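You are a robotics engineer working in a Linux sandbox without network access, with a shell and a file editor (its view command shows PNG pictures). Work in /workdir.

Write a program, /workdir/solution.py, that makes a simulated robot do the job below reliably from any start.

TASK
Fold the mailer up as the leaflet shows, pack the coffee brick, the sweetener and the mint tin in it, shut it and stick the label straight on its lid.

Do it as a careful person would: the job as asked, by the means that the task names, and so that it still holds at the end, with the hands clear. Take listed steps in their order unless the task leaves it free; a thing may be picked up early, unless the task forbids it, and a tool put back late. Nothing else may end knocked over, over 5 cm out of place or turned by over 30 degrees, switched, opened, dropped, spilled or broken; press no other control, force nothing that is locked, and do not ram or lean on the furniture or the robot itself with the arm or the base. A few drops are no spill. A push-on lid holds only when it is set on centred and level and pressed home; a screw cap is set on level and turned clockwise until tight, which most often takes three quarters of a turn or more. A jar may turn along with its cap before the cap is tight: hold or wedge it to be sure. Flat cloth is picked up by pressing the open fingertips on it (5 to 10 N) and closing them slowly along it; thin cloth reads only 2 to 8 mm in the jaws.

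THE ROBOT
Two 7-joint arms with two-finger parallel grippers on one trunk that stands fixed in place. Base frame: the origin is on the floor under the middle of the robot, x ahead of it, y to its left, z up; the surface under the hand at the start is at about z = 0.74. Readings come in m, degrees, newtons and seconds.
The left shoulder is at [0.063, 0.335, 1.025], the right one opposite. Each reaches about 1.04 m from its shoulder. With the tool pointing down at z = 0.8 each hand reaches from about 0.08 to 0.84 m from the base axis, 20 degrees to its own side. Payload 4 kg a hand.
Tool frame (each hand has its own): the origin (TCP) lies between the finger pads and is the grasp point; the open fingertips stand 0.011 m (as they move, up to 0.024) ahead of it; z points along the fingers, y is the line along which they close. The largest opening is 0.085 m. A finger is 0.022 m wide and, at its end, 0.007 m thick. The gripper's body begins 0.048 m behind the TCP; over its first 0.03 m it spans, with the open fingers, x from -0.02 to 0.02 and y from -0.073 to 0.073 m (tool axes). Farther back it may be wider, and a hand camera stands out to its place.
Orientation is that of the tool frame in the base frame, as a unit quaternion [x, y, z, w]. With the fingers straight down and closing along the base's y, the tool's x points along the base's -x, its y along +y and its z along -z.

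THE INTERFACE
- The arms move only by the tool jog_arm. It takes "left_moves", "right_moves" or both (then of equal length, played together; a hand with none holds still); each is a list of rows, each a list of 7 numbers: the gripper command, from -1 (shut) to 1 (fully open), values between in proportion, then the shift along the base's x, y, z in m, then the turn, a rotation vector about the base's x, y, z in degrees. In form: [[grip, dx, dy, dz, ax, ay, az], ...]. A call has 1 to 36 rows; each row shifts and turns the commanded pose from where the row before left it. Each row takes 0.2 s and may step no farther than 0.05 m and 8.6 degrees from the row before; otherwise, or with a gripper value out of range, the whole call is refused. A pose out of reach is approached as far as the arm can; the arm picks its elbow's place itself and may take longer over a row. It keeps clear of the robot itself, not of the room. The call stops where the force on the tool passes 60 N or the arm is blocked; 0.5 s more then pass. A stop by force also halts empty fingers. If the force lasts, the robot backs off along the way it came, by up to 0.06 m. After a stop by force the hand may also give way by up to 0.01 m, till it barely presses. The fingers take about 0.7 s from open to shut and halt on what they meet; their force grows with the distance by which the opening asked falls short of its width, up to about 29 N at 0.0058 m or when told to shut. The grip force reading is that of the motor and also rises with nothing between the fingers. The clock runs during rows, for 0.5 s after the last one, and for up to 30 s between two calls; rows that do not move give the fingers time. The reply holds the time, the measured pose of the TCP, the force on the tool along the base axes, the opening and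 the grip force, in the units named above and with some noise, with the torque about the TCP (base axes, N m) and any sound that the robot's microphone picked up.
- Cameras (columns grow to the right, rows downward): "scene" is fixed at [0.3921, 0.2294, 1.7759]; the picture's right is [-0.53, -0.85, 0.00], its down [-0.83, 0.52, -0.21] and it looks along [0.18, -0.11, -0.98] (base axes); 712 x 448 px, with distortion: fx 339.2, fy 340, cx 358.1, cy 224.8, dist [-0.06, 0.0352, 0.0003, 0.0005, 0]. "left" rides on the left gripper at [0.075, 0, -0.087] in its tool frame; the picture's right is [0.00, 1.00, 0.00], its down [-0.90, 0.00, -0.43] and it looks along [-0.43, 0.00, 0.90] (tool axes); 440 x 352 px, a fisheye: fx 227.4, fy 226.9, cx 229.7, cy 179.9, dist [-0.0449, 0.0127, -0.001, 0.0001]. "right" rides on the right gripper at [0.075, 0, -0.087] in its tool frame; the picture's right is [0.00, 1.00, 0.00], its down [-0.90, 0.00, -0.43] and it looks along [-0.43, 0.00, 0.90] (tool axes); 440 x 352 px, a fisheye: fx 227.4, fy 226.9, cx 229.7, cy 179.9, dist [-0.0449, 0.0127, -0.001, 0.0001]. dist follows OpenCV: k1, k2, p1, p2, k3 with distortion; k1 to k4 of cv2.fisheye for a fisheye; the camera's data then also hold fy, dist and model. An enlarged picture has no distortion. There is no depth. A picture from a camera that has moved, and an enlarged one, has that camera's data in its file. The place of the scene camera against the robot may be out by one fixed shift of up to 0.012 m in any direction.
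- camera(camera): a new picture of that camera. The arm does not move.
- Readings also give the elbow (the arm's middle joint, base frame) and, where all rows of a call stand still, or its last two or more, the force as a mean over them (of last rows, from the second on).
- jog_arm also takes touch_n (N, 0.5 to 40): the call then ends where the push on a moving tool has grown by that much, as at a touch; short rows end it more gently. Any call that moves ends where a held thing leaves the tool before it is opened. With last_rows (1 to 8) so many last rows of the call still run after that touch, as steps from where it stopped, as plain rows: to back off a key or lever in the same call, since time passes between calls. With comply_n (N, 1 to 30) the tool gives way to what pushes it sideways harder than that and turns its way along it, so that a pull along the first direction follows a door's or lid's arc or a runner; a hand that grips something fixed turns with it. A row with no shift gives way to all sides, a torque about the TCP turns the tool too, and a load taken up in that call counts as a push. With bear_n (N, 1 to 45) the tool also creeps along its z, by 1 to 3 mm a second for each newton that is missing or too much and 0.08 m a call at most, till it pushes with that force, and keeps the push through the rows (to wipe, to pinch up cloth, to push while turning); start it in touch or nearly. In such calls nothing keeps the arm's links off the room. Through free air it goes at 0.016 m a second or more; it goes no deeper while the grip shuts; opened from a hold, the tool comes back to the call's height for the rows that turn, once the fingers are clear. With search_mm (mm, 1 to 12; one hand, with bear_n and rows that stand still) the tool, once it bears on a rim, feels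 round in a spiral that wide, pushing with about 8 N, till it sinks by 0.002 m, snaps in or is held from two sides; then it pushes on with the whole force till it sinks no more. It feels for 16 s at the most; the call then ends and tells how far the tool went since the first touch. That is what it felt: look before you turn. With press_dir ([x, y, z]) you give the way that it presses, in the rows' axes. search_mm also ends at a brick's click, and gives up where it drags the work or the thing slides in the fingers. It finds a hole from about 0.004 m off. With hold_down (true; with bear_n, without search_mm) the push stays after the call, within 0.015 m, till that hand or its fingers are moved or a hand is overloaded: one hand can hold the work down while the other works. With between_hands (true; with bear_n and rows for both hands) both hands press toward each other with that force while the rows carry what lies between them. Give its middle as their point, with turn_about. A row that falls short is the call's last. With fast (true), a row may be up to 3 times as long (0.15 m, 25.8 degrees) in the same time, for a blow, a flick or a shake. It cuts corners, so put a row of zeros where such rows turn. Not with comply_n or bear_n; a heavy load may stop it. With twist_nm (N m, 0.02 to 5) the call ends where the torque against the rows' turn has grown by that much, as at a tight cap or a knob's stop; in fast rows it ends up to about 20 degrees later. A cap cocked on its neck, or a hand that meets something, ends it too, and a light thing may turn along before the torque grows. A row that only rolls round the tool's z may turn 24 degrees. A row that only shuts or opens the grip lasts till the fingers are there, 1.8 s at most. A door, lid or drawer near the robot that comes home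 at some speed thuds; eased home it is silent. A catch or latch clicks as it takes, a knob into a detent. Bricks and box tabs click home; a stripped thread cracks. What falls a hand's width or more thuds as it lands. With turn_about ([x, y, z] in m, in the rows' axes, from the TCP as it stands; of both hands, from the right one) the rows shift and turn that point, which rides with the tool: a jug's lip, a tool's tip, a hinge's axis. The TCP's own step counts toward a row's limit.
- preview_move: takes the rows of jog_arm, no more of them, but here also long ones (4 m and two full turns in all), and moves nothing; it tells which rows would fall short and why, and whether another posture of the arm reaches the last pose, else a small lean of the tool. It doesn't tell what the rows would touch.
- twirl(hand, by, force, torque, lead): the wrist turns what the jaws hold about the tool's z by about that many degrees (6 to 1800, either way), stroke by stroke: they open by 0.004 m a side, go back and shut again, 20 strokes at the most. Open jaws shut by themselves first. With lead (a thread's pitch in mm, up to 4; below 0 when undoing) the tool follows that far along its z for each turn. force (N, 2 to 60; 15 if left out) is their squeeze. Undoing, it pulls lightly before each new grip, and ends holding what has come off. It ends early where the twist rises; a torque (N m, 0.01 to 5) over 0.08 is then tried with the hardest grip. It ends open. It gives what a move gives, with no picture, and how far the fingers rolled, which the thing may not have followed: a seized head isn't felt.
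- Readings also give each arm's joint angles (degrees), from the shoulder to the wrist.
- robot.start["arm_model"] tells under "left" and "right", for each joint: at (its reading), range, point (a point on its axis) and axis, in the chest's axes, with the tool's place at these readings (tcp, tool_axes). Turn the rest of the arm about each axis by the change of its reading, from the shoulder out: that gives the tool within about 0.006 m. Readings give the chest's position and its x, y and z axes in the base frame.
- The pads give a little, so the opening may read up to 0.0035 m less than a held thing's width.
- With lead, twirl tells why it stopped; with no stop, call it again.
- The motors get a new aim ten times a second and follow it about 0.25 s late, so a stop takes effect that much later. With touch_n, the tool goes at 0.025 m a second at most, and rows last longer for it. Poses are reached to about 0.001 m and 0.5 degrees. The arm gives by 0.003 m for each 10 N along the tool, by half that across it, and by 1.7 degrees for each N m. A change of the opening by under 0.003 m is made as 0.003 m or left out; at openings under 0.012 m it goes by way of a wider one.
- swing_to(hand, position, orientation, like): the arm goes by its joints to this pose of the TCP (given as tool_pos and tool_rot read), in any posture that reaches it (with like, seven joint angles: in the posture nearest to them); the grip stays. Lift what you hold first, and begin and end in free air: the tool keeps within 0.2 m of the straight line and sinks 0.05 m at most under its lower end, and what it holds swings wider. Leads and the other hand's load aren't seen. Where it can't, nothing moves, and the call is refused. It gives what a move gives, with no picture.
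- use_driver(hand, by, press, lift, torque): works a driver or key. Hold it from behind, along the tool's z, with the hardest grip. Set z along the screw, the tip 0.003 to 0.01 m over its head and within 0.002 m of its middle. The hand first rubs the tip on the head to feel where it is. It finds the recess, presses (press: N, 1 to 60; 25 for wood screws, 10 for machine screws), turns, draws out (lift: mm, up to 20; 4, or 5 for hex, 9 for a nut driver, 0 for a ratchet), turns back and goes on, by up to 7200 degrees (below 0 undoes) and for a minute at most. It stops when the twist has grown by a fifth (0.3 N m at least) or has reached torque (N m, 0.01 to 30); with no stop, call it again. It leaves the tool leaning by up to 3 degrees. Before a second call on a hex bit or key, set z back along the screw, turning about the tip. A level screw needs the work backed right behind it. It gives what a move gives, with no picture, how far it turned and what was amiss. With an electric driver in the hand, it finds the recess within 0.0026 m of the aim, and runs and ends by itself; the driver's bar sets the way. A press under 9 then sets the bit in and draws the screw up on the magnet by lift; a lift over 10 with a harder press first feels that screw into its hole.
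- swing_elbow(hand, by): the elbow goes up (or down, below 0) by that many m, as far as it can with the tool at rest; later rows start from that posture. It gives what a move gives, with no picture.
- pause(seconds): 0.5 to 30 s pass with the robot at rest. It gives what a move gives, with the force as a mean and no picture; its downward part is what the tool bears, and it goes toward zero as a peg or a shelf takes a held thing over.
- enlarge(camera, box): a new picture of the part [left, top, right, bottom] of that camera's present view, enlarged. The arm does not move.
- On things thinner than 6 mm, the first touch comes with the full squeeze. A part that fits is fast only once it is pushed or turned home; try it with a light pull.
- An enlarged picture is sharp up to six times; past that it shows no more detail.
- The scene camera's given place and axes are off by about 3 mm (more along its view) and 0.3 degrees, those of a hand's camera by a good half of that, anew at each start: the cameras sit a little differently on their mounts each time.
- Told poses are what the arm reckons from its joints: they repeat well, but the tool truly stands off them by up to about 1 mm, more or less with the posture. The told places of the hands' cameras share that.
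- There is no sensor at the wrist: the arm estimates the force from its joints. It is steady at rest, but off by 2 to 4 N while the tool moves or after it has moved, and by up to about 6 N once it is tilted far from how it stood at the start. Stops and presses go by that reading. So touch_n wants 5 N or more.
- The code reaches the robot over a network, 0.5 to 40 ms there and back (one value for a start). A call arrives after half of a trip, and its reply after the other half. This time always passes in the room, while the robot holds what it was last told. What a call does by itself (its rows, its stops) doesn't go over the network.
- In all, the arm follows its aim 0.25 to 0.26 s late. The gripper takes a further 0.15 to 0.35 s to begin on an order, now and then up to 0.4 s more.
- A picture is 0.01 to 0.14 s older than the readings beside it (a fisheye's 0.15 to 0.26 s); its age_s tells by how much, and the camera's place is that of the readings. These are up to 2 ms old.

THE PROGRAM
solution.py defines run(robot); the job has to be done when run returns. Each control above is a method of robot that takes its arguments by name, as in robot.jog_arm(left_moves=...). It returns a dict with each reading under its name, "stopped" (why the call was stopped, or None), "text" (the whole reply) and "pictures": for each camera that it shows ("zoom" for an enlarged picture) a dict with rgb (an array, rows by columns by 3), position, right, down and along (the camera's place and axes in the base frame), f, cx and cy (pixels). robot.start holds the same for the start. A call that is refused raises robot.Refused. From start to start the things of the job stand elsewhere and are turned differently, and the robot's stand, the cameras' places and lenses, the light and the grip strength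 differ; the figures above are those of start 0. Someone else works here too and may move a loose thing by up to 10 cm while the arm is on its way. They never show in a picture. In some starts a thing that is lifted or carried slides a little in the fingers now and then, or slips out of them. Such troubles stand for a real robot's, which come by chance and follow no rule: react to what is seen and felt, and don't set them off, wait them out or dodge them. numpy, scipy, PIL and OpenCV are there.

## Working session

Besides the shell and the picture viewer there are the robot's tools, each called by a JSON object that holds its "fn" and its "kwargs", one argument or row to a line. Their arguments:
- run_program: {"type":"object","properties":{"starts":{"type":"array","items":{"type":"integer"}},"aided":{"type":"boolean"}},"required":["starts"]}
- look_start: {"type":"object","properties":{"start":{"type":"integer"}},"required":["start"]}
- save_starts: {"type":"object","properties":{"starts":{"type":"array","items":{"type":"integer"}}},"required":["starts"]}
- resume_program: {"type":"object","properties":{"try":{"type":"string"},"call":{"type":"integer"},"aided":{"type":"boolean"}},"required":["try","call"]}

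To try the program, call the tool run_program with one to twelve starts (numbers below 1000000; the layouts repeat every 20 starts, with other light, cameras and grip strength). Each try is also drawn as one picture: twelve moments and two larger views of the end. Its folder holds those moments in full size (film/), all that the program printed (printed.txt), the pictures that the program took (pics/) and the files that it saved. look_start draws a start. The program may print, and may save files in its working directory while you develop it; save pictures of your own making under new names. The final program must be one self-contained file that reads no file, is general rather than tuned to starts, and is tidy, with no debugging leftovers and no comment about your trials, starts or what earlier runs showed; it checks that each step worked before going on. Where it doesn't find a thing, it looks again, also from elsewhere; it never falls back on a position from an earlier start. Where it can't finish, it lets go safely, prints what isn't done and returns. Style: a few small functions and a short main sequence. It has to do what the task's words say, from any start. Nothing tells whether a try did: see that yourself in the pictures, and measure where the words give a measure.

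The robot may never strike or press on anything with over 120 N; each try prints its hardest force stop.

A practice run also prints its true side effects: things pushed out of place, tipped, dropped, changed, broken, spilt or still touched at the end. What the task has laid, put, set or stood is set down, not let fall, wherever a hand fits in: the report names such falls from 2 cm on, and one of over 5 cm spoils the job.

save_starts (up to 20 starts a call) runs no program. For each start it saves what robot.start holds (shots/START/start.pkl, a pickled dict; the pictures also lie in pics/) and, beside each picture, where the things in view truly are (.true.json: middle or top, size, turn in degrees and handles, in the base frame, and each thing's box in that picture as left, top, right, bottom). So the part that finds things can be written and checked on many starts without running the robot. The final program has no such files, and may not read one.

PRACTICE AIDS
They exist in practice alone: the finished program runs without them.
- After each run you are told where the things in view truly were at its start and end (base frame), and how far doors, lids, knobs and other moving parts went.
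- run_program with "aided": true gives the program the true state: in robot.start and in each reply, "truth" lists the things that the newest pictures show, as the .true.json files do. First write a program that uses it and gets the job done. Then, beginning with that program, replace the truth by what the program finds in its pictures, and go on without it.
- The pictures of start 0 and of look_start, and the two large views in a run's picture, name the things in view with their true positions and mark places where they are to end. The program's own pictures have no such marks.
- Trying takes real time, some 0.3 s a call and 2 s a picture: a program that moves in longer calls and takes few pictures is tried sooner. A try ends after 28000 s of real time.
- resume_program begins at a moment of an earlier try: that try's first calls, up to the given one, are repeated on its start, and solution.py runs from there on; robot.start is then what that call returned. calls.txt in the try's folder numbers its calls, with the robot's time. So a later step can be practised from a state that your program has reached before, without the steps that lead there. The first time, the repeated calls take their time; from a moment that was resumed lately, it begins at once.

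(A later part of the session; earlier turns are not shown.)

```bash
cd /workdir; ls; wc -l src/*; cat build.sh; cat src/a_base.py
```

```text
__pycache__
build.sh
dev
last.sh
mont.py
pics
runs
shots
solution.py
src
start0
viz.py
   82 src/a_base.py
  213 src/b_vision.py
  283 src/c_arms.py
  744 src/d_steps.py
  110 src/z_debug.py
 1432 total
#!/bin/bash
# build.sh            -> clean program;  build.sh 'python lines' -> with debug layer
cd /workdir; cat src/a_base.py src/b_vision.py src/c_arms.py src/d_steps.py > solution.py
if [ $# -gt 0 ]; then cat src/z_debug.py >> solution.py; printf '%s\n' "$@" >> solution.py; fi
python3 -m py_compile solution.py && wc -l solution.py
"""Fold a mailer, pack three goods in it, shut it and stick a label on its lid.

Lengths are in mm and heights are over the table. The mailer's frame has its origin in the middle
of the floor, x to the right and y toward the lid. A hand's moves are written for the right hand
and mirrored for the left one, so a positive x is always that hand's own side.
"""
import contextlib
import itertools
import re
import time

import cv2
import numpy as np
from scipy import ndimage
from scipy.spatial.transform import Rotation

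TABLE = np.array([0.0, 0.0, 740.0])
X, Y, Z = np.eye(3)
SQUARE = -90.0  # yaw of a mailer whose front wall faces the robot
TRIES = 3


class Unfinished(Exception):
    """The job cannot go on."""


class Blocked(Exception):
    """A move was stopped by something in its way."""


# ---------------------------------------------------------------- geometry

def sin(angle):
    return np.sin(np.radians(angle))


def cos(angle):
    return np.cos(np.radians(angle))


def wrap(angle):
    return (angle + 180) % 360 - 180


def bearing(vector):
    return np.degrees(np.arctan2(vector[1], vector[0]))


def unit(vector):
    return np.asarray(vector, float) / np.linalg.norm(vector)


def turn(rotation_vector):
    return Rotation.from_rotvec(rotation_vector, degrees=True).as_matrix()


def tool(along, camera):
    """Tool axes with the fingers pointing along one way and the camera on the given side."""
    z = unit(along)
    x = unit(camera - z * np.dot(camera, z))
    return np.column_stack([x, np.cross(z, x), z])


def grid(xs, ys, z=0.0):
    return np.stack(np.meshgrid(xs, ys, [z], indexing="ij"), -1)[:, :, 0].astype(float)


class Frame:
    """A place and a turn on the table."""

    def __init__(self, x, y, yaw, scale=1.0):
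        self.x, self.y, self.yaw, self.scale = x, y, yaw, scale
        self.origin = np.array([x, y, 0.0])
        self.axes = turn(Z * yaw)

    def to_base(self, points):
        return self.origin + self.scale * np.asarray(points, float) @ self.axes.T

    def from_base(self, points):
        return (np.asarray(points, float) - self.origin) @ self.axes / self.scale
```

```bash
cd /workdir; cat src/c_arms.py
```

```text
# ---------------------------------------------------------------- arms

TIP = 23.5  # from the TCP to the shut fingertips
ROW_TIME, MAX_ROWS, ROW_TURN = 0.2, 36, 8.4
FAST = 225  # mm a second
DOWN, OUT, AHEAD = -Z, X, Y
UPRIGHT = (DOWN, OUT)  # a tool's way along the fingers, and its camera's side
PARK = np.array([400.0, -380.0, 270.0])


def pose_of(tip, axes):
    """A pose as tip, tilt from straight down and the camera's bearing: fit to interpolate."""
    axis = np.cross(DOWN, axes[:, 2]) + 1e-12
    tilt = unit(axis) * np.degrees(np.arctan2(np.linalg.norm(axis), -axes[2, 2]))
    return np.array([*tip, *tilt, bearing(turn(-tilt) @ axes[:, 0])])


def axes_of(pose):
    return turn(pose[3:6]) @ tool(DOWN, np.array([cos(pose[6]), sin(pose[6]), 0]))


def tcp_of(pose):
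    """The TCP in the base frame, in metres."""
    return (pose[:3] + TABLE - TIP * axes_of(pose)[:, 2]) / 1000


class Hand:
    """One hand: what it reads, where it is told to be, and the poses that it has yet to pass."""

    def __init__(self, job, name, side):
        self.job, self.name, self.side = job, name, side
        self.mirror = np.array([side, 1.0, 1.0])
        self.shoulder = np.array([63.0, -335.0 * side, 285.0])
        self.gap, self.holds, self.queue, self.aim = self.opening, None, [], None
        self.sync()

    def reading(self, key):
        return np.array(self.job.readings[f"{self.name}_{key}"], float)

    @property
    def opening(self):
        return 1000 * float(self.reading("opening"))

    @property
    def force(self):
        """The force on the tool along the hand's own axes of the mailer."""
        return self.reading("contact_force") @ self.job.box.axes * self.mirror

    @property
    def pose(self):
        axes = Rotation.from_quat(self.reading("tool_rot")).as_matrix()
        return pose_of(1000 * self.reading("tool_pos") - TABLE + TIP * axes[:, 2], axes)

    @property
    def where(self):
        return self.job.box.from_base(self.pose[:3]) * self.mirror

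    @property
    def goal(self):
        return self.queue[-1][0] if self.queue else self.aim

    def wrist(self, pose):
        """The wrist as seen from the shoulder."""
        return pose[:3] - 334 * axes_of(pose)[:, 2] - self.shoulder

    def roll(self, pose):
        """How far the last joint has to be from the middle of its range."""
        return wrap(pose[6] - bearing(self.wrist(pose)))

    def leaning(self, tip):
        """The way for the fingers to point: down, and outward as far as the arm's length asks."""
        out = (tip - self.shoulder) * (1, 1, 0)
        return DOWN + unit(out) * np.clip((np.hypot(np.linalg.norm(out), tip[2] + 49) - 705) / 250, 0, 0.5)

    def sync(self):
        """Take the measured pose as the one that the next rows start from."""
        pose = self.pose
        wound = bearing(self.wrist(pose)) + self.side * self.reading("joint angles")[6]
        pose[6] = wound + wrap(pose[6] - wound)
        self.aim = pose

    def steps(self, start, end, speed):
        turning = np.linalg.norm(end[3:6] - start[3:6]) + abs(end[6] - start[6])
        count = max(1, np.linalg.norm(end[:3] - start[:3]) / (speed * ROW_TIME), turning / ROW_TURN)
        return list(np.linspace(start, end, int(np.ceil(count - 1e-6)) + 1)[1:])

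    def reach(self, tip, axes, gap=None, speed=150, wait=0):
        """Queue a move to a pose in the base frame, rolling the way that the last joint allows."""
        start, end = self.goal, pose_of(tip, axes)
        if abs(wrap(end[6] - start[6])) < 45:
            end[6] = start[6] + wrap(end[6] - start[6])
        else:
            end[6] = bearing(self.wrist(end)) + self.roll(end)
        self.gap = self.gap if gap is None else gap
        self.queue += [(pose, self.gap) for pose in self.steps(start, end, speed) + [end] * wait]
        return self

    def to(self, point, facing=None, gap=None, speed=150, wait=0):
        """Queue a move to a point in the hand's own axes of the mailer."""
        box, axes = self.job.box, axes_of(self.goal)
        if facing is not None:
            axes = box.axes @ tool(*(self.mirror * way for way in facing))
        return self.reach(box.to_base(self.mirror * point), axes, gap, speed, wait)

    def path(self, points, speed=150, wait=0):
        for point in points:
            self.to(point, speed=speed)
        return self.wait(wait)

    def wait(self, rows):
        self.queue += [(self.goal, self.gap)] * rows
        return self

    def grip(self, gap, wait=2):
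        self.gap = gap
        return self.wait(1 + wait)

    def rise(self, height, speed=150):
        """Queue a move straight up to at least this height."""
        x, y, z = self.goal[:3]
        return self.reach((x, y, max(z, height)), axes_of(self.goal), speed=speed)

    def release(self):
        """Queue taking the hand off what it holds down."""
        if self.holds is not None:
            self.holds = None
            self.reach(self.pose[:3] + 2 * Z, axes_of(self.aim), speed=80).rise(120)
        return self

    def give_way(self, other):
        """Queue waiting till the other hand has left the mailer."""
        over = [np.linalg.norm((pose[:3] - self.job.box.origin)[:2]) < 130 for pose, _ in other.queue]
        return self.wait(sum(over) - len(self.queue))

    def park(self):
        """Queue going to the side, out of the scene camera's view of the work."""
        self.release().rise(150)
        return self.reach(PARK * (1, self.side, 1), tool(DOWN, -self.side * Y), speed=FAST)

    def rows(self, count):
        """The next queued poses as rows of jog_arm; a hand that runs out stands still."""
        self.wait(count - len(self.queue))
        poses, rows = [self.aim] + [pose for pose, _ in self.queue], []
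        for last, pose, (_, gap) in zip(poses, poses[1:count + 1], self.queue):
            spin = Rotation.from_matrix(axes_of(pose) @ axes_of(last).T).as_rotvec(degrees=True)
            row = [np.clip(gap / 42.5 - 1, -1, 1), *(tcp_of(pose) - tcp_of(last)), *spin]
            rows.append([round(float(value), 7) for value in row])
        return rows

    def resume(self, done):
        """After a stop, queue the rest of the way from where the hand stands."""
        (pose, gap), *rest = self.queue[min(done, len(self.queue) - 1):]
        self.sync()
        self.queue = [(step, gap) for step in self.steps(self.aim, pose, 80)] + rest

    def swing(self, tip, axes, like=None):
        """Go to a pose by the joints, which may change the arm's posture."""
        pose = pose_of(tip, axes)
        if like is None:
            like = [self.side * bearing(self.wrist(pose)), 40, 0, 85, 0, 55, self.side * self.roll(pose)]
        self.job.go()
        try:
            reply = self.job.call("swing_to", hand=self.name, position=tcp_of(pose).tolist(),
                                  orientation=Rotation.from_matrix(axes).as_quat().tolist(),
                                  like=[float(angle) for angle in like])
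        except self.job.robot.Refused as refusal:
            raise Blocked(str(refusal)) from refusal
        self.sync()
        if reply["stopped"]:
            raise Blocked(reply["stopped"])

    def settle(self):
        """Make sure that a free hand stands where it was told to, with its wrist the right way over."""
        aim, pose = self.aim, self.pose
        off = np.linalg.norm(pose[:3] - aim[:3])
        askew = np.degrees(Rotation.from_matrix(axes_of(pose) @ axes_of(aim).T).magnitude())
        if off > 2 or askew > 1.5:
            self.sync()
        if off > 30 or askew > 8 or self.reading("joint angles")[5] < 0:
            parked = self.park().goal
            self.swing(parked[:3], axes_of(parked))
            self.reach((*aim[:2], max(150, aim[2])), axes_of(aim), speed=FAST).reach(aim[:3], axes_of(aim))
            self.job.go()


class Job:
    """The robot and what it knows of the table."""

    def __init__(self, robot):
        self.robot, self.readings = robot, dict(robot.start)
        self.scene = Picture(robot.start["pictures"]["scene"])
        self.correction = (Frame(0, 0, 0), Frame(0, 0, 0))  # of the scene camera's place
        self.box, self.edges, self.label, self.goods = Frame(0, 0, SQUARE), BLANK, None, {}
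        self.near = self.far = None
        self.pictures, self.clicks, self.calibrated, self.walls = [], 0, False, set()
        self.left, self.right = self.hands = Hand(self, "left", -1), Hand(self, "right", 1)

    def other(self, hand):
        return self.left if hand is self.right else self.right

    def call(self, control, **arguments):
        reply = getattr(self.robot, control)(**arguments)
        self.readings.update(reply)
        self.clicks += sum(line.count("click") for line in re.findall("heard:.*", reply["text"]))
        return reply

    def go(self, **options):
        """Play the queued moves of both hands together."""
        while hands := [hand for hand in self.hands if hand.queue]:
            count = min(MAX_ROWS, max(len(hand.queue) for hand in hands))
            moves = {f"{hand.name}_moves": hand.rows(count) for hand in hands}
            stopped = self.call("jog_arm", **moves, **options)["stopped"]
            for hand in hands:
                if not stopped:
                    hand.aim, hand.queue = hand.queue[count - 1][0], hand.queue[count:]
                elif "left the tool" in stopped:
                    hand.resume(int(re.search(r"row (\d+)", stopped).group(1)))
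                else:
                    hand.queue = []
                    hand.sync()
            if stopped and "left the tool" not in stopped:
                raise Blocked(stopped)

    def bear(self, hand, newtons, way):
        """Play a hand's queued moves while it pushes along a way of its own axes."""
        self.go(bear_n=newtons, press_dir=(self.box.axes @ (hand.mirror * way)).tolist())
        hand.sync()

    def stand(self):
        """Finish the queued moves and let the cameras catch up."""
        self.go()
        for hand in self.hands:
            if hand.holds is None:
                hand.settle()
        time.sleep(0.25)

    def picture(self, camera):
        picture = Picture(self.call("camera", camera=camera)["pictures"][camera])
        return picture.correct(*self.correction) if camera == "scene" else picture

    def close_up(self, centre, radius):
        """An enlarged scene picture of the table round a point."""
        u, v = self.scene.pixels(np.asarray(centre) + grid((-radius, radius), (-radius, radius)))
        height, width = self.scene.layers["light"].shape
        box = np.clip([u.min(), v.min(), u.max(), v.max()], 0, [width, height, width, height])
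        reply = self.call("enlarge", camera="scene", box=[int(edge) for edge in box])
        return Picture(reply["pictures"]["zoom"]).correct(*self.correction)

    def look(self):
        """Find the mailer again with all three cameras; False if it is not where it was."""
        self.stand()
        self.pictures = [self.close_up(self.box.to_base((0, 60, 0)), 260),
                         self.picture("left"), self.picture("right")]
        box, support = fit_edges(self.pictures, "card", self.edges, self.box)
        if support < SURE:
            if any(hand.holds for hand in self.hands):
                return True
            rough = search_card(self.picture("scene"), self.edges, self.box, 120, 24)
            box, support = fit_edges(self.pictures, "card", self.edges, rough)
        if support < SURE:
            raise Blocked("the mailer does not show")
        moved = np.linalg.norm(box.origin - self.box.origin) > 25
        self.box = box
        return not moved

    def sees_past(self, *points):
        """Whether the last look showed the table through these points, or at least no card."""
        values = [picture.sample("card", self.box.to_base(points)) for picture in self.pictures]
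        return (any(np.mean(seen < BLUE) >= 0.5 for seen in values)
                or not any(np.mean(seen > BROWN) >= 0.5 for seen in values))

    def withdraw(self):
        """Lift both hands off the work and park them."""
        for hand in self.hands:
            hand.queue = []
            hand.sync()
            hand.release().rise(290, speed=100)
        self.go()
        for hand in self.hands:
            hand.park()
        self.stand()
```

```bash
cd /workdir; head -c 29000 src/d_steps.py
```

```text
# ---------------------------------------------------------------- placing the mailer

BLANK_AREA = [(-250, 250, -68, 68), (-195, 195, -135, 135), (-152, 152, 135, 260), (-90, 90, 260, 330)]
FLAP_AREA = BLANK_AREA + [(-60, 130, 260, 400)]
RIGHT_AREA = [(-250, 300, -70, 70), (-162, 215, -160, 160)]
LEFT_AREA = [(-300, 110, -70, 70), (-215, 110, -160, 160)]
ACROSS = np.arange(-130, 141, 5)  # the ys at which both hands can work on the mailer
MIDDLE = np.array([0.0, 58.0, 0.0])  # of the smallest circle round the flat blank
NOTCH = np.array([173.3, 74.3, 0.0])  # a fingertip in the corner between an ear and a side wall


def survey(job):
    """Park the hands and find the table's edges, the blank, the label and the goods."""
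    for hand in job.hands:
        hand.park().grip(0, wait=0)
    job.stand()
    scene = job.picture("scene")
    job.near, job.far = table_depth(scene)
    job.box = search_card(scene, BLANK, Frame(job.near + 200, 0, 0), 228, 180)
    job.look()
    locate_label(job, scene, job.pictures[2])
    find_goods(job, [scene, job.pictures[1]], GOODS)
    return True


def locate_label(job, *pictures):
    """Search for the label in these pictures, and then in new ones from other places."""
    centres = grid(np.arange(job.near, job.far, 8), np.arange(-560, -100, 8))
    places = [(300, -480, 270), (560, -330, 240), (400, -150, 270)]
    while (label := search_label(pictures, centres)) is None:
        if not places:
            raise Unfinished("the label does not show")
        job.right.reach(places.pop(0), tool(DOWN, -Y), speed=FAST)
        job.stand()
        pictures = job.picture("scene"), job.picture("right")
    job.label = label


def find_goods(job, pictures, names):
    """Note where these goods lie, on the left of the feeder."""
    area = grid(np.arange(job.near, job.far + 30, 2), np.arange(job.label.y + 110, 530, 2), 12)
    for name in names:
        job.goods[name] = find_good(pictures, name, area)


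def crowding(job, frame, area):
    """How deep the goods, and above all the feeder, would lie in rectangles round a frame."""
    def depths(points, radius):
        x, y, _ = frame.from_base(np.reshape(points, (-1, 3))).T
        gaps = np.min([np.max([x0 - x, x - x1, y0 - y, y - y1], 0) for x0, x1, y0, y1 in area], 0)
        return np.maximum(0, radius - gaps)

    goods = [good.origin for good in job.goods.values() if good]
    return 20 * depths(job.label.to_base(FEEDER[::2, :3]), 18).max() + depths(goods, 45).sum()


def between(start, end, part):
    """A frame on the way from one to another; the shift is over before a long turn is."""
    yaw = start.yaw + part * (end.yaw - start.yaw)
    shift = min(1.0, part * (1 + abs(end.yaw - start.yaw) / 40))
    middle = (1 - shift) * start.to_base(MIDDLE) + shift * end.to_base(MIDDLE)
    x, y, _ = middle - turn(Z * yaw) @ MIDDLE
    return Frame(x, y, yaw)


def free_place(job, xs, ys, area):
    """The square place that disturbs the least, on the way there and once there."""
    yaw = job.box.yaw + (SQUARE - job.box.yaw + 270) % 360 - 270
    stops = 5 + int(abs(yaw - job.box.yaw) / 8)

    def cost(place):
        way = [between(job.box, place, part) for part in np.linspace(0, 1, stops)[1:-1]]
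        swept = np.max([crowding(job, frame, area) for frame in way])
        return crowding(job, place, area) + swept / 2 + np.linalg.norm(place.origin - job.box.origin) / 15

    return min((Frame(x, y, yaw) for x in xs for y in ys), key=cost)


def flap_line(job):
    """How far out the flat blank lies while its flap is within reach, and the ys that it may have."""
    x = max(job.near + 20, np.clip(job.far - 405, 350, 400))
    return x, np.arange(-120, 31 + 1.8 * max(0, 400 - x), 5)


def calibrate(job):
    """Correct the scene camera's place by how the hand cameras see the flat blank."""
    seen, support = fit_edges(job.pictures[:1], "card", BLANK, job.box, free_scale=True)
    true, hand_support = fit_edges(job.pictures[1:], "card", BLANK, job.box)
    if min(support, hand_support) > 0.25 and not job.calibrated:
        job.correction, job.box, job.calibrated = (seen, true), true, True


def cage_grip(job, place):
    """The hands' notches that allow the most of the turn to a place, and that part of the turn."""
    wanted, options = place.yaw - job.box.yaw, []
    for signs in itertools.product((1, -1), (1, -1), (1,)):
        notches = {job.left: np.array(signs), job.right: np.array(signs) * (-1, -1, 1)}
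        angle = wrap(job.box.yaw + bearing(NOTCH * signs))
        turned = np.clip(wanted, min(0, 15 - angle), max(0, 165 - angle))
        stretch = max(np.linalg.norm((job.box.to_base(NOTCH * sign) - hand.shoulder)[:2])
                      for hand, sign in notches.items())
        cost = abs(wanted - turned) + abs(angle + turned / 2 - 90) / 10 + 3 * max(0, stretch - 700)
        if 10 < angle < 170:
            options.append((cost, notches, turned / wanted if wanted else 1.0))
    return min(options, key=lambda option: option[0])[1:]


def cage_camera(job, hand, sign, end):
    """The side for a caging hand's camera: outside, unless the last joint cannot follow the turn so."""
    first, last = (pose_of(frame.to_base(NOTCH * sign), frame.axes @ tool(DOWN, X * sign))
                   for frame in (job.box, end))
    rolled = end.yaw - job.box.yaw - wrap(bearing(hand.wrist(last)) - bearing(hand.wrist(first)))
    midway = wrap(hand.roll(first) + rolled / 2)
    return X * sign * (1 if abs(midway) < max(90, 140 - abs(rolled) / 2) else -1)


def slide_blank(job):
    """Cage the flat blank between two fingertips and slide it square before the robot."""
    x = job.near + (125 if job.near > 260 else 175)
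    place = free_place(job, [x], ACROSS, BLANK_AREA)
    notches, part = cage_grip(job, place)
    end = between(job.box, place, part)
    cameras = {hand: cage_camera(job, hand, sign, end) for hand, sign in notches.items()}

    def cage(frame, play, height, speed):
        for hand, sign in notches.items():
            tip = frame.to_base((NOTCH + (play, play, height)) * sign)
            hand.reach(tip, tool(hand.leaning(tip), frame.axes @ cameras[hand]), 0, speed)

    cage(job.box, 9, 110, FAST)
    if not job.look():
        return False
    calibrate(job)
    cage(job.box, 9, 10, 150)
    job.go()
    cage(job.box, 9, -0.7, 30)
    cage(job.box, -2.5, -0.7, 30)
    job.go()
    count = int(np.linalg.norm(place.origin - job.box.origin) / 10 + abs(place.yaw - job.box.yaw) / 3)
    for frame in [between(job.box, place, step) for step in np.linspace(0, part, count + 2)[1:]]:
        cage(frame, -2.5, -0.7, FAST)
    job.go()
    job.box = frame
    for play, height in ((-2.5, 0.5), (9, 1), (9, 110)):
        cage(job.box, play, height, 120)
    job.look()
    return np.linalg.norm(job.box.origin - place.origin) < 15 and abs(job.box.yaw - place.yaw) < 4


def pinches_card(hand):
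    return 1.2 < hand.opening < 6.5


def carry(job, hand, place):
    """Take the mailer by its front wall and draw it over the table to a place."""
    if np.linalg.norm(place.origin - job.box.origin) < 12 and abs(place.yaw - job.box.yaw) < 2.5:
        return True
    other = job.other(hand).park()
    hand.release().rise(130).give_way(other).to((45, -68, 140), UPRIGHT, 60, FAST)
    if not job.look():
        return False
    hand.to((45, -67, 35)).grip(0)
    job.go()
    held = pinches_card(hand)
    if held:
        job.box = place
        hand.to((45, -66.5, 35), UPRIGHT, speed=90, wait=1)
    hand.grip(60, wait=1).rise(130)
    job.go()
    return held


def place_for_flap(job):
    x, ys = flap_line(job)
    return carry(job, job.left, free_place(job, [x], ys, FLAP_AREA))


def place_for_side(job, hand):
    xs = max(470, job.near + 120) + np.array([0, 30])
    area = RIGHT_AREA if hand is job.right else LEFT_AREA
    return carry(job, job.other(hand), free_place(job, xs, ACROSS, area))


def place_for_lid(job):
    yaw = job.box.yaw + wrap(SQUARE - job.box.yaw)
    return carry(job, job.right, Frame(max(510, job.near + 130), 30, yaw))


# ---------------------------------------------------------------- folding

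ON_FLOOR = (25, -5, 9), (-0.6, 0, -1)
ON_WALL = (104, -15, 62), (-0.62, 0, -1), 60, (8, 0)


def hold(job, hand, spot, along, gap=0, pull=(0, 0)):
    """Look at the mailer and hold it down at a spot, unless this hand does so already."""
    if hand.holds == spot:
        return
    hand.release().to(np.add(spot, (30, 0, 110 - spot[2] / 2)), (along, OUT), gap, FAST)
    if not job.look():
        raise Blocked("the mailer has been moved")
    hand.path([np.add(spot, (0, 0, 45)), np.add(spot, (0, 0, 5))])
    job.go()
    free, aim = hand.force, np.add(spot, (1, -2, -16))
    hand.holds = spot
    hand.to(aim, speed=45, wait=1)
    job.go()
    hand.to(aim + (hand.force - free - (*pull, 32)) / (1.5, 1.5, 1.8), speed=45)
    job.go()


def pry(job, hand, edge, way, span, rise, newtons, lead=0):
    """Push on a free edge that lies `span` out from its crease, and raise it by friction."""
    start = np.array([*edge, 0.0]) + 17.3 * way
    hand.path([start + lead * way + 50 * Z, start + lead * way + 6 * Z, start + 4 * Z])
    hand.path([start - Z, start - 10 * way - Z], speed=30, wait=1)
    job.go()
    hand.wait(5)
    for z in np.linspace(0, rise, 5)[1:]:
        hand.to(start - (10 + span - np.sqrt(span ** 2 - z ** 2)) * way + z * Z, speed=20)
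    job.bear(hand, newtons, -way)


def stand_up(job, hand, edge, way, span):
    """Pry a flat panel twice, as the first time only softens its crease, and push it upright."""
    pry(job, hand, edge, way, span, span / 2, 14)
    hand.to(hand.where + 25 * way, wait=1)
    job.go()
    hand.sync()
    pry(job, hand, edge, way, span, span * 0.67, 12)
    hand.path([hand.where - 15 * way + 3 * Z, (*edge, span * 0.73) - (span - 12) * way], speed=60)
    job.go()
    hand.sync()


def behind(x, hinge, way, angle, radius):
    """Where a fingertip's side touches the back of a panel that is raised about a crease along x."""
    out = 11.3 + radius * cos(angle) + 1.2 * sin(angle)
    return x, hinge + way * out, 1.2 + radius * sin(angle) - 1.2 * cos(angle)


def crease_front_wall(job):
    """Raise the front wall and bend it far over, so that it springs back upright."""
    hand = job.left
    hand.to((25, -152, 110), (DOWN, AHEAD), 0, FAST)
    hold(job, job.right, (0, 45, 9), (-0.7, -0.1, -1), pull=(0, 3))
    stand_up(job, hand, (25, -135), -Y, 68.5)
    arc = [behind(x, -66.5, -1, angle, 52) for x, angle in ((50, 90), (70, 105), (70, 120), (70, 140))]
    hand.path(arc, 100).to(behind(70, -66.5, -1, 160, 52), speed=60, wait=25)
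    hand.path(arc[::-1] + [(50, -110, 50), (50, -130, 140)])
    job.edges = np.vstack([PANELS, FLAT_LID, FLAT_FLAP])
    job.look()
    return job.sees_past((-80, -110, 0), (-40, -110, 0), (40, -110, 0), (80, -110, 0))


def crease_flap(job):
    """Stand the tuck flap up, to serve as a handle for the lid."""
    hand = job.right
    hand.to((45, 335, 130), ((-0.36, 0, -1), AHEAD), 0, FAST)
    hold(job, job.left, (20, 180, 9), (-0.7, 0, -1), pull=(0, -3))
    stand_up(job, hand, (45, 328.5), Y, 63.5)
    arc = [behind(65, 265, 1, angle, 49) for angle in (90, 105, 120, 135)]
    hand.path(arc, 100, wait=4).path(arc[-2::-1] + [(65, 305, 50), (65, 305, 130)])
    job.edges = np.vstack([PANELS, FLAT_LID])
    job.look()
    return job.sees_past((-50, 322, 0), (-20, 322, 0), (20, 322, 0), (50, 322, 0))


def raise_lid(job):
    """Pinch the flap and swing the lid and the back wall up by it."""
    hand = job.right

    def swing_up(*angles):
        for lid, flap in angles:
            way = np.array([0, cos(flap), sin(flap)])
            point = (30, 66.5 + 198.5 * cos(lid), 1.2 + 198.5 * sin(lid)) + 35 * way
            hand.to(point, (-way, OUT), speed=110)

    hand.to((30, 275, 120), ((0, 0.18, -1), OUT), 85)
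    hold(job, job.left, (200, 20, 9), (-0.6, 0, -1))
    hand.to((30, 275, 25)).grip(0).to((30, 263, 35), wait=2)
    job.go()
    if not pinches_card(hand):
        hand.grip(85).rise(120)
        return False
    swing_up((10, 100), (20, 100), (35, 100), (50, 100), (70, 100), (90, 103), (110, 112), (122, 115))
    hand.wait(15)
    swing_up((105, 105), (90, 92))
    hand.grip(85, wait=1).to((30, 95, 295)).to((20, 250, 290), ((-0.2, 0, -1), AHEAD), 0, FAST)
    job.edges = np.vstack([PANELS, FRONT_WALL])
    job.look()
    return job.sees_past((-80, 255, 0), (-50, 255, 0), (50, 255, 0), (80, 255, 0))


def crease_back_wall(job):
    """Push the back wall far over the floor, so that it springs back upright with the lid."""
    hand = job.right
    hand.to((20, 250, 290), ((-0.2, 0, -1), AHEAD), 0, FAST)
    hold(job, job.left, (200, 20, 9), (-0.6, 0, -1))
    way_in = [(75, 130), (90, 130), (105, 130), (120, 130), (122, 90), (124, 52)]
    hand.to((20, 250, 130), speed=FAST).to((20, 160, 125))
    hand.path([behind(20, 66.5, 1, *place) for place in way_in], 120)
    hand.path([behind(20, 66.5, 1, angle, 52) for angle in (140, 152, 160, 165)], 30, wait=25)
    hand.path([behind(20, 66.5, 1, angle, 52) for angle in (140, 120, 100)], 120)
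    hand.path([(20, 140, 60), (200, 170, 200)])
    job.look()
    return job.sees_past((0, 130, 0), (40, 130, 0), (80, 130, 0))


def fold_ears(job, hand):
    """Bend the two ears of one side far inward, so that they rest along the floor's edge."""
    hand.to((230, -30, 130), UPRIGHT, 0, FAST)
    hold(job, job.other(hand), *ON_FLOOR)
    for end, along in ((-1, (-0.45, -0.2, -1)), (1, (-0.55, 0.35, -1))):
        def arc(*angles):
            return [(100 + 50 * cos(a) + (11 + 4 * sin(a)) * sin(a),
                     end * (69 - 50 * sin(a) + (11 + 4 * sin(a)) * cos(a)), 14) for a in angles]

        hand.to((200, end * 30, 110), (along, OUT))
        hand.path([(190, end * 140, 110), (143, end * 140, 14), (143, end * 115, 14)])
        hand.path(arc(0, 30, 60, 90, 110, 135, 162), 85, wait=9)
        hand.path(arc(135, 110, 90, 70) + [(150, end * 10, 40), (190, end * 10, 110)], 110)
    hand.to((200, 0, 130), UPRIGHT)
    job.look()
    side = hand.side
    return all(job.sees_past(*[(side * x, end * y, 35) for x, y in ((135, 78), (135, 88), (150, 90))])
               for end in (-1, 1))


def square_walls(job, hand):
    """Nudge the front and the back wall upright, which sets the ears' tips down."""
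    hold(job, job.other(hand), *ON_FLOOR)
    hand.to((200, -60, 120), ((-0.3, 0, -1), OUT)).path([(75, -115, 110), (75, -115, 50)])
    hand.to((75, -72, 50), speed=60, wait=3).path([(75, -115, 50), (75, -115, 120)])
    hand.path([(220, 0, 240), (200, 150, 240), (65, 150, 230)], FAST).to((65, 140, 180))
    hand.to((65, 58, 180), speed=70, wait=3).path([(65, 120, 180), (65, 140, 240)])
    hand.path([(220, 140, 240), (240, 0, 200)], FAST)
    job.go()
    return True


def crease_inner_wall(job, hand):
    """Raise the inner wall's end and bend it over onto the outer wall."""
    hand.to((263, -8, 110), UPRIGHT, 0, FAST)
    hold(job, job.other(hand), *ON_FLOOR)
    pry(job, hand, (246, -8), X, 74, 47, 10)
    hand.path([hand.where - 15 * X, (195, -20, 45), (175, -20, 40), (135, -20, 40)], 60, wait=7)
    hand.path([(200, -20, 45), (235, -20, 45), (235, -20, 110)])
    job.edges = np.vstack([FRONT_WALL, side_edges(job, job.other(hand))])
    job.look()
    return job.sees_past(*[(hand.side * 232, y, 0) for y in (-45, -25, 25, 45)])


def side_edges(job, hand):
    """What shows of one side: its flat panels, or its wall once that stands."""
    if hand in job.walls:
        return outline(SIDE_WALL, high=71.5, sides=(hand.side,))
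    return outline(*PANEL, sides=(hand.side,))


def raise_outer_wall(job, hand):
    """Raise the outer wall against the ears."""
    hand.to((232, -18, 110), UPRIGHT, 0, FAST)
    hold(job, job.other(hand), *ON_FLOOR)
    pry(job, hand, (180, -18), X, 74, 48, 10, lead=35)
    hand.path([hand.where - 15 * X, (116, -18, 50)], 60, wait=7).path([(190, -18, 50), (230, -18, 120)])
    job.look()
    return job.sees_past(*[(hand.side * 168, y, 0) for y in (-50, -25, 25, 50)])


def roll_inner_wall(job, hand):
    """Take both walls between the fingers, roll the inner one down and click its tabs home."""
    def straddle(wall, radius, offset, lean, gap, speed=60):
        finger = (103.2, 1.2) + radius * np.array([cos(wall), sin(wall)])
        finger += offset * np.array([-sin(wall), cos(wall)])
        x, z = finger + gap / 2 * np.array([-cos(lean), sin(lean)])
        hand.to((x, 0, z), (turn(Y * lean) @ (0, 0.4, -1), AHEAD), gap, speed)

    hold(job, job.other(hand), *ON_FLOOR)
    straddle(50, 110, -12, 50, 50, speed=150)
    for place in ((50, 70, -12, 50, 50), (50, 55, -9, 50, 50), (70, 55, -2, 50, 50), (87, 55, -2, 45, 50),
                  (87, 55, -2, 30, 50), (87, 55, -2, 15, 50), (87, 50, -2, 5, 50), (87, 38, -2, 0, 46),
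                  (88, 28, -2, 0, 36), (90, 22, -2, 0, 24)):
        straddle(*place)
    hand.wait(2).to((97, 0, 20), gap=16, speed=30, wait=4).to((99.5, 0, 20), gap=11, speed=30, wait=5)
    hand.to((99.5, 0, 5), speed=20, wait=3).grip(0, wait=3)
    job.clicks = 0
    job.go()
    for gap in (0, 13, 0, 0, 16, 0):
        if job.clicks < 2:
            hand.grip(gap, wait=11)
            job.bear(hand, 44, DOWN)
    hand.to((100, 0, 25), gap=30, speed=40, wait=2)
    job.go()
    hand.sync()
    hand.to((100, -20, 150))
    if job.clicks:
        job.walls.add(hand)
        job.edges = np.vstack([FRONT_WALL] + [side_edges(job, each) for each in job.hands])
    return job.clicks > 0


# ---------------------------------------------------------------- packing

LENGTHWISE = (((0, 0.4, -1), AHEAD), ((0, 0.15, -1), -AHEAD))
PACKING = {  # where the left hand lowers a good, the x that it slides it to, and the tool's facings
    "coffee brick": ((34, 2), 34, LENGTHWISE),
    "sweetener": ((-32, 2), -11, LENGTHWISE),
    "mint tin": ((-65, -4), -47, (UPRIGHT, ((-0.4, 0, -1), -OUT))),
}


def choose_grip(job, name):
    """The tool's axes for picking a good up, and its facing for setting it down in the box."""
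    hand, good, options = job.left, job.goods[name], []
    length, width, _ = GOODS[name]
    spins = np.arange(0, 360, 15) if length == width else good.yaw - job.box.yaw + np.array([90, -90])
    others = [each.origin for each in job.goods.values() if each and each is not good]
    for rank, facing in enumerate(PACKING[name][2]):
        for spin in spins:
            axes = turn(Z * spin) @ job.box.axes @ tool(*(hand.mirror * way for way in facing))
            poses = [pose_of(good.origin + z * Z, axes) for z in (7, 130)]
            reaches = np.array([np.linalg.norm(hand.wrist(pose)) for pose in poses])
            cost = 5 * np.sum(np.maximum(0, np.maximum(300 - reaches, reaches - 680)))
            cost += 10 * max(0, abs(hand.roll(poses[0])) - 145) + abs(wrap(spin)) / 5 + 40 * rank
            for finger, other in itertools.product((-42, 42), others):
                cost += 3 * max(0, 60 - np.linalg.norm(good.origin + finger * axes[:, 1] - other))
            options.append((cost, axes, facing))
    return min(options, key=lambda option: option[0])[1:]


def locate_good(job, name):
    """Search for a good, from other places too."""
    places = [(380, 380, 270), (620, 230, 250), (480, 80, 300)]
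    find_goods(job, [job.picture("scene"), job.pictures[1]], list(job.goods))
    while job.goods[name] is None:
        if not places:
            raise Blocked(f"the {name} does not show")
        place = places.pop(0)
        job.left.rise(place[2]).reach(place, tool(DOWN, Y), speed=FAST)
        job.stand()
        find_goods(job, [job.picture("scene"), job.picture("left")], [name])


def hover_over(job, name):
    """Bring the open hand over a good and find it from there; None if it does not show."""
    span = np.arange(-150, 151, 1.0)
    for _ in range(TRIES):
        axes, _ = choose_grip(job, name)
        last = job.goods[name]
        job.left.reach(last.origin + 130 * Z, axes, 80, FAST)
        job.stand()
        good = find_good([job.picture("left")], name, grid(last.x + span, last.y + span, 15))
        if good is None:
            return None
        job.goods[name] = good
        if np.linalg.norm(good.origin - last.origin) < 25:
            return choose_grip(job, name)
    return None


def pick(job, name):
    """Take a good by its long sides; the facing to set it down with, or None if it is not held."""
    hand, grip = job.left, hover_over(job, name)
    if grip is None:
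        return None
    axes, facing = grip
    spot = job.goods[name].origin
    hand.reach(spot + 60 * Z, axes).reach(spot + 7 * Z, axes, speed=120).grip(0).rise(48, 100)
    job.go()
    if abs(hand.opening - GOODS[name][1]) < 8:
        return facing
    hand.reach(spot + 8 * Z, axes, speed=60).grip(85)
    return None


def set_down(job, name, facing):
    """Carry the held good low to the box and set it down, on whatever lies there if need be."""
    hand, ((x, y), slid, _) = job.left, PACKING[name]
    for points in ([(265, 0, 48)], [(170, -20, 102), (x, y - 25, 102), (x, y, 75)]):
        hand.to(points[0], facing).path(points[1:])
        job.go()
        if hand.opening < 15:
            return False
    free = hand.force[2]
    hand.to((x, y, 25), speed=80)
    job.go()
    if hand.force[2] < free + 8:
        hand.to((x, y, 10), speed=80).to((slid, y, 10), speed=50).to((slid, y, 9), wait=1)
        job.go()
    held = hand.opening > 15
    hand.grip(hand.opening + 6, wait=1).rise(80).to((hand.where[0], y - 35, 130))
    job.go()
    return held


def pack(job, name):
    """Put a good in the box, beside those that are in."""
    job.right.park()
    job.left.release().rise(130).to((280, -40, 150), UPRIGHT, 80, FAST)
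    job.look()
    locate_good(job, name)
    x, y, _ = job.box.from_base(job.goods[name].origin)
    if abs(x) > 95 or abs(y) > 66:
        facing = pick(job, name)
        if facing is None or not set_down(job, name, facing):
            return False
    del job.goods[name]
    return True


# ---------------------------------------------------------------- shutting

HINGE = np.array([66.5, 70.1])  # y and z of the lid's crease
LID_LENGTH, LID_TOP, LID_MIDDLE = 129.6, 71.3, 1.7


def fold_flap(job):
    """Bend the tuck flap down in front of the upright lid with one finger of the open hand."""
    hand = job.left

    def finger(*places):
        return [(0, y + 30, z - 6) for y, z in places]

    hand.rise(130).to((230, 0, 290), UPRIGHT, 60, FAST)
    hold(job, job.right, *ON_WALL)
    hand.path([(200, 120, 290)] + finger((85, 290)), FAST).path(finger((80, 246)))
    hand.path(finger((58, 244), (42, 238), (28, 222), (20, 200), (20, 178), (24, 166)), 60, wait=3)
    hand.path(finger((18, 185), (18, 215), (18, 270)), 100).to((230, 0, 270), speed=FAST)
    job.look()
    return True


def fold_wing(job, hand):
    """Bend a lid wing right over onto the lid, so that it springs back square."""
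    def push(*angles, speed):
        for angle in angles:
            heading, offset = (np.interp(angle, (0, 60, 160), ends) for ends in ((0, 10, 50), (8, 6, 4)))
            point = (92.5 + 48 * cos(angle) + offset * sin(angle),
                     66.5 - 48 * sin(angle) + offset * cos(angle), 130)
            hand.to(point, ((-cos(heading), sin(heading), -0.75), Z), speed=speed)

    hand.release().to((240, 0, 200), speed=FAST).to((240, 40, 200), ((-1, 0, -0.75), Z), 0)
    hold(job, job.other(hand), *ON_WALL)
    hand.path([(190, 100, 165), (143, 95, 130)])
    push(0, 20, 45, 70, 90, 120, 145, 165, 184, speed=80)
    hand.wait(3)
    push(160, 140, 115, 90, 75, speed=100)
    hand.to((220, -20, 190))
    job.look()
    return job.sees_past(*[(hand.side * 138, 66.5, z) for z in (125, 145, 165)])


def lid_axes(angle):
    """The lid's way from its crease, and its outward normal, in y and z; shut is at angle 0."""
    return np.array([-cos(angle), sin(angle)]), np.array([sin(angle), cos(angle)])


def shut_lid(job):
    """Lower the lid with one finger while the other tucks the flap in behind the front wall."""
    hand = job.right

    def move(middle, across, gap, speed):
        along = np.array([across[1], -across[0]])
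        hand.to((0, *(middle + 12.5 * along)), ((0, *along), OUT), gap, speed, wait=1)

    def lower(angle, radius, tilt, speed):
        way, normal = lid_axes(angle)
        across = np.array([cos(tilt), sin(tilt)])
        move(HINGE + radius * way + 1.2 * normal - 42 * across, across, 84, speed)

    def tuck(angle, flap, radius=48):
        way, normal = lid_axes(angle)
        down = 180 - angle + flap
        front = (HINGE + LID_LENGTH * way + radius * np.array([cos(down), sin(down)])
                 + 1.2 * np.array([sin(down), -cos(down)]))
        local = front - HINGE - 1.2 * normal
        back = HINGE + (local @ way - np.sqrt(82 ** 2 - (local @ normal) ** 2)) * way + 1.2 * normal
        move((front + back) / 2, unit(back - front), 82, 40)

    hand.to((230, 0, 270), speed=FAST).to((230, 0, 270), UPRIGHT, 84)
    hold(job, job.left, *ON_WALL)
    hand.to((0, 42, 270), speed=FAST).to((0, 42, 200))
    for place in ((88, 122, 0), (78, 120, -3), (70, 118, -10), (60, 112, -18)):
        lower(*place, speed=60)
    for place in ((50, 55), (46, 70), (40, 90), (34, 104), (30, 109), (26, 109), (22, 107, 38)):
        tuck(*place)
    for angle, tilt in ((18, 0), (12, -4), (6, -7), (0, -10), (-4, -10), (-8, -10)):
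        lower(angle, 56, tilt, 40)
    hand.wait(2).to((0, -35, 115))
    job.go()
    hand.rise(140).to((230, -20, 200), UPRIGHT, speed=FAST)
    job.left.release().rise(140).to((190, -20, 170), ((-1, 0, -1), OUT), speed=FAST)
    job.edges = np.vstack([job.edges, BACK_WALL])
    job.look()
    lid, over = (job.pictures[1].sample("card", job.box.to_base(grid((x,), (-45, -30, -15), z)))
                 for x, z in ((40, LID_TOP), (92, LID_TOP + 14)))
    return np.median(over) < 0.7 * np.median(lid)


# ---------------------------------------------------------------- labelling

SIDEWAYS = (-30, 60, 0, 105, -85, 75, -135)  # the right arm's joints with the fingers near level
PEEL = -15.8  # the y at which the label leaves the feeder; its front third stands free


def label_grip(frame, out, over, slope, y=PEEL, z=LABEL_TOP):
    """Tip and axes of the right hand at the label's front corner, when that is bent up by a slope."""
    inward, normal = np.array([0, cos(slope), -sin(slope)]), np.array([0, sin(slope), cos(slope)])
    axes = tool(cos(55) * inward - sin(55) * X, -cos(55) * X - sin(55) * inward)
    return frame.to_base((28, y, z) - out * inward + over * normal), frame.axes @ axes


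def find_label(job, *cameras):
    """Find the label on its feeder anew; False if it does not lie where it was last seen."""
    job.stand()
    pictures = [job.close_up(job.label.to_base(LABEL_TOP * Z), 130)] + list(map(job.picture, cameras))
    label, support = fit_edges(pictures, "light", LABEL, job.label)
    if support > SURE:
        job.label = label
        return True
    job.withdraw()
    locate_label(job, job.picture("scene"), job.picture("right"))
    return False


def take_label(job):
    """Pinch the label's free corner and peel it off the feeder."""
    hand = job.right
    if not find_label(job, "right"):
        return False
    tip, axes = label_grip(job.label, 50, 3, 35)
    hand.grip(52, wait=0).swing(tip + 60 * Z, axes, SIDEWAYS)
    if not find_label(job, "right"):
        return False
    hand.reach(*label_grip(job.label, 50, 3, 35), speed=90).reach(*label_grip(job.label, 16, 3, 35), speed=80)
    job.go()
    free = hand.force[2]
    hand.grip(0, wait=0)
    for out, over in ((19, 6), (22, 12)):
        hand.reach(*label_grip(job.label, out, over, 35), speed=30)
    job.go()
    if not 0.15 < hand.opening < 3 or hand.force[2] < free - 10:
        hand.reach(*label_grip(job.label, 16, 3, 35), speed=30).grip(52)
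        hand.reach(*label_grip(job.label, 50, 3, 35), speed=60).rise(180)
        return False
    hand.reach(*label_grip(job.label, 16, 0, 40, -10, 170), wait=2)
    job.go()
    return hand.opening > 0.15


def lay_label(job):
    """Let the label's far edge touch the lid, unroll the rest, and let go while it is pinned."""
    left, right = job.hands
    trail = 63.3  # the label's length behind the pinched third

    def grip(height, out=16, over=0):
        y = LID_MIDDLE + PEEL + trail - np.sqrt(trail ** 2 - min(height, 50) ** 2)
        return label_grip(job.box, out, over, 40, y, LID_TOP + height)

    left.to((150, 30, 170), ((-0.55, 0, -1), OUT), 0, FAST)
    right.swing(*grip(110), SIDEWAYS)
    job.look()
    if right.opening < 0.15:
        raise Unfinished("the label has slipped out of the fingers")
    right.reach(*grip(70))
    for height in (50, 42, 35, 25, 15, 7):
        right.reach(*grip(height), speed=60)
    job.go()
    left.path([(35, 29, 120), (25, 29, 84)]).to((25, 29, 71), speed=40, wait=2)
    job.go()
    right.reach(*grip
```

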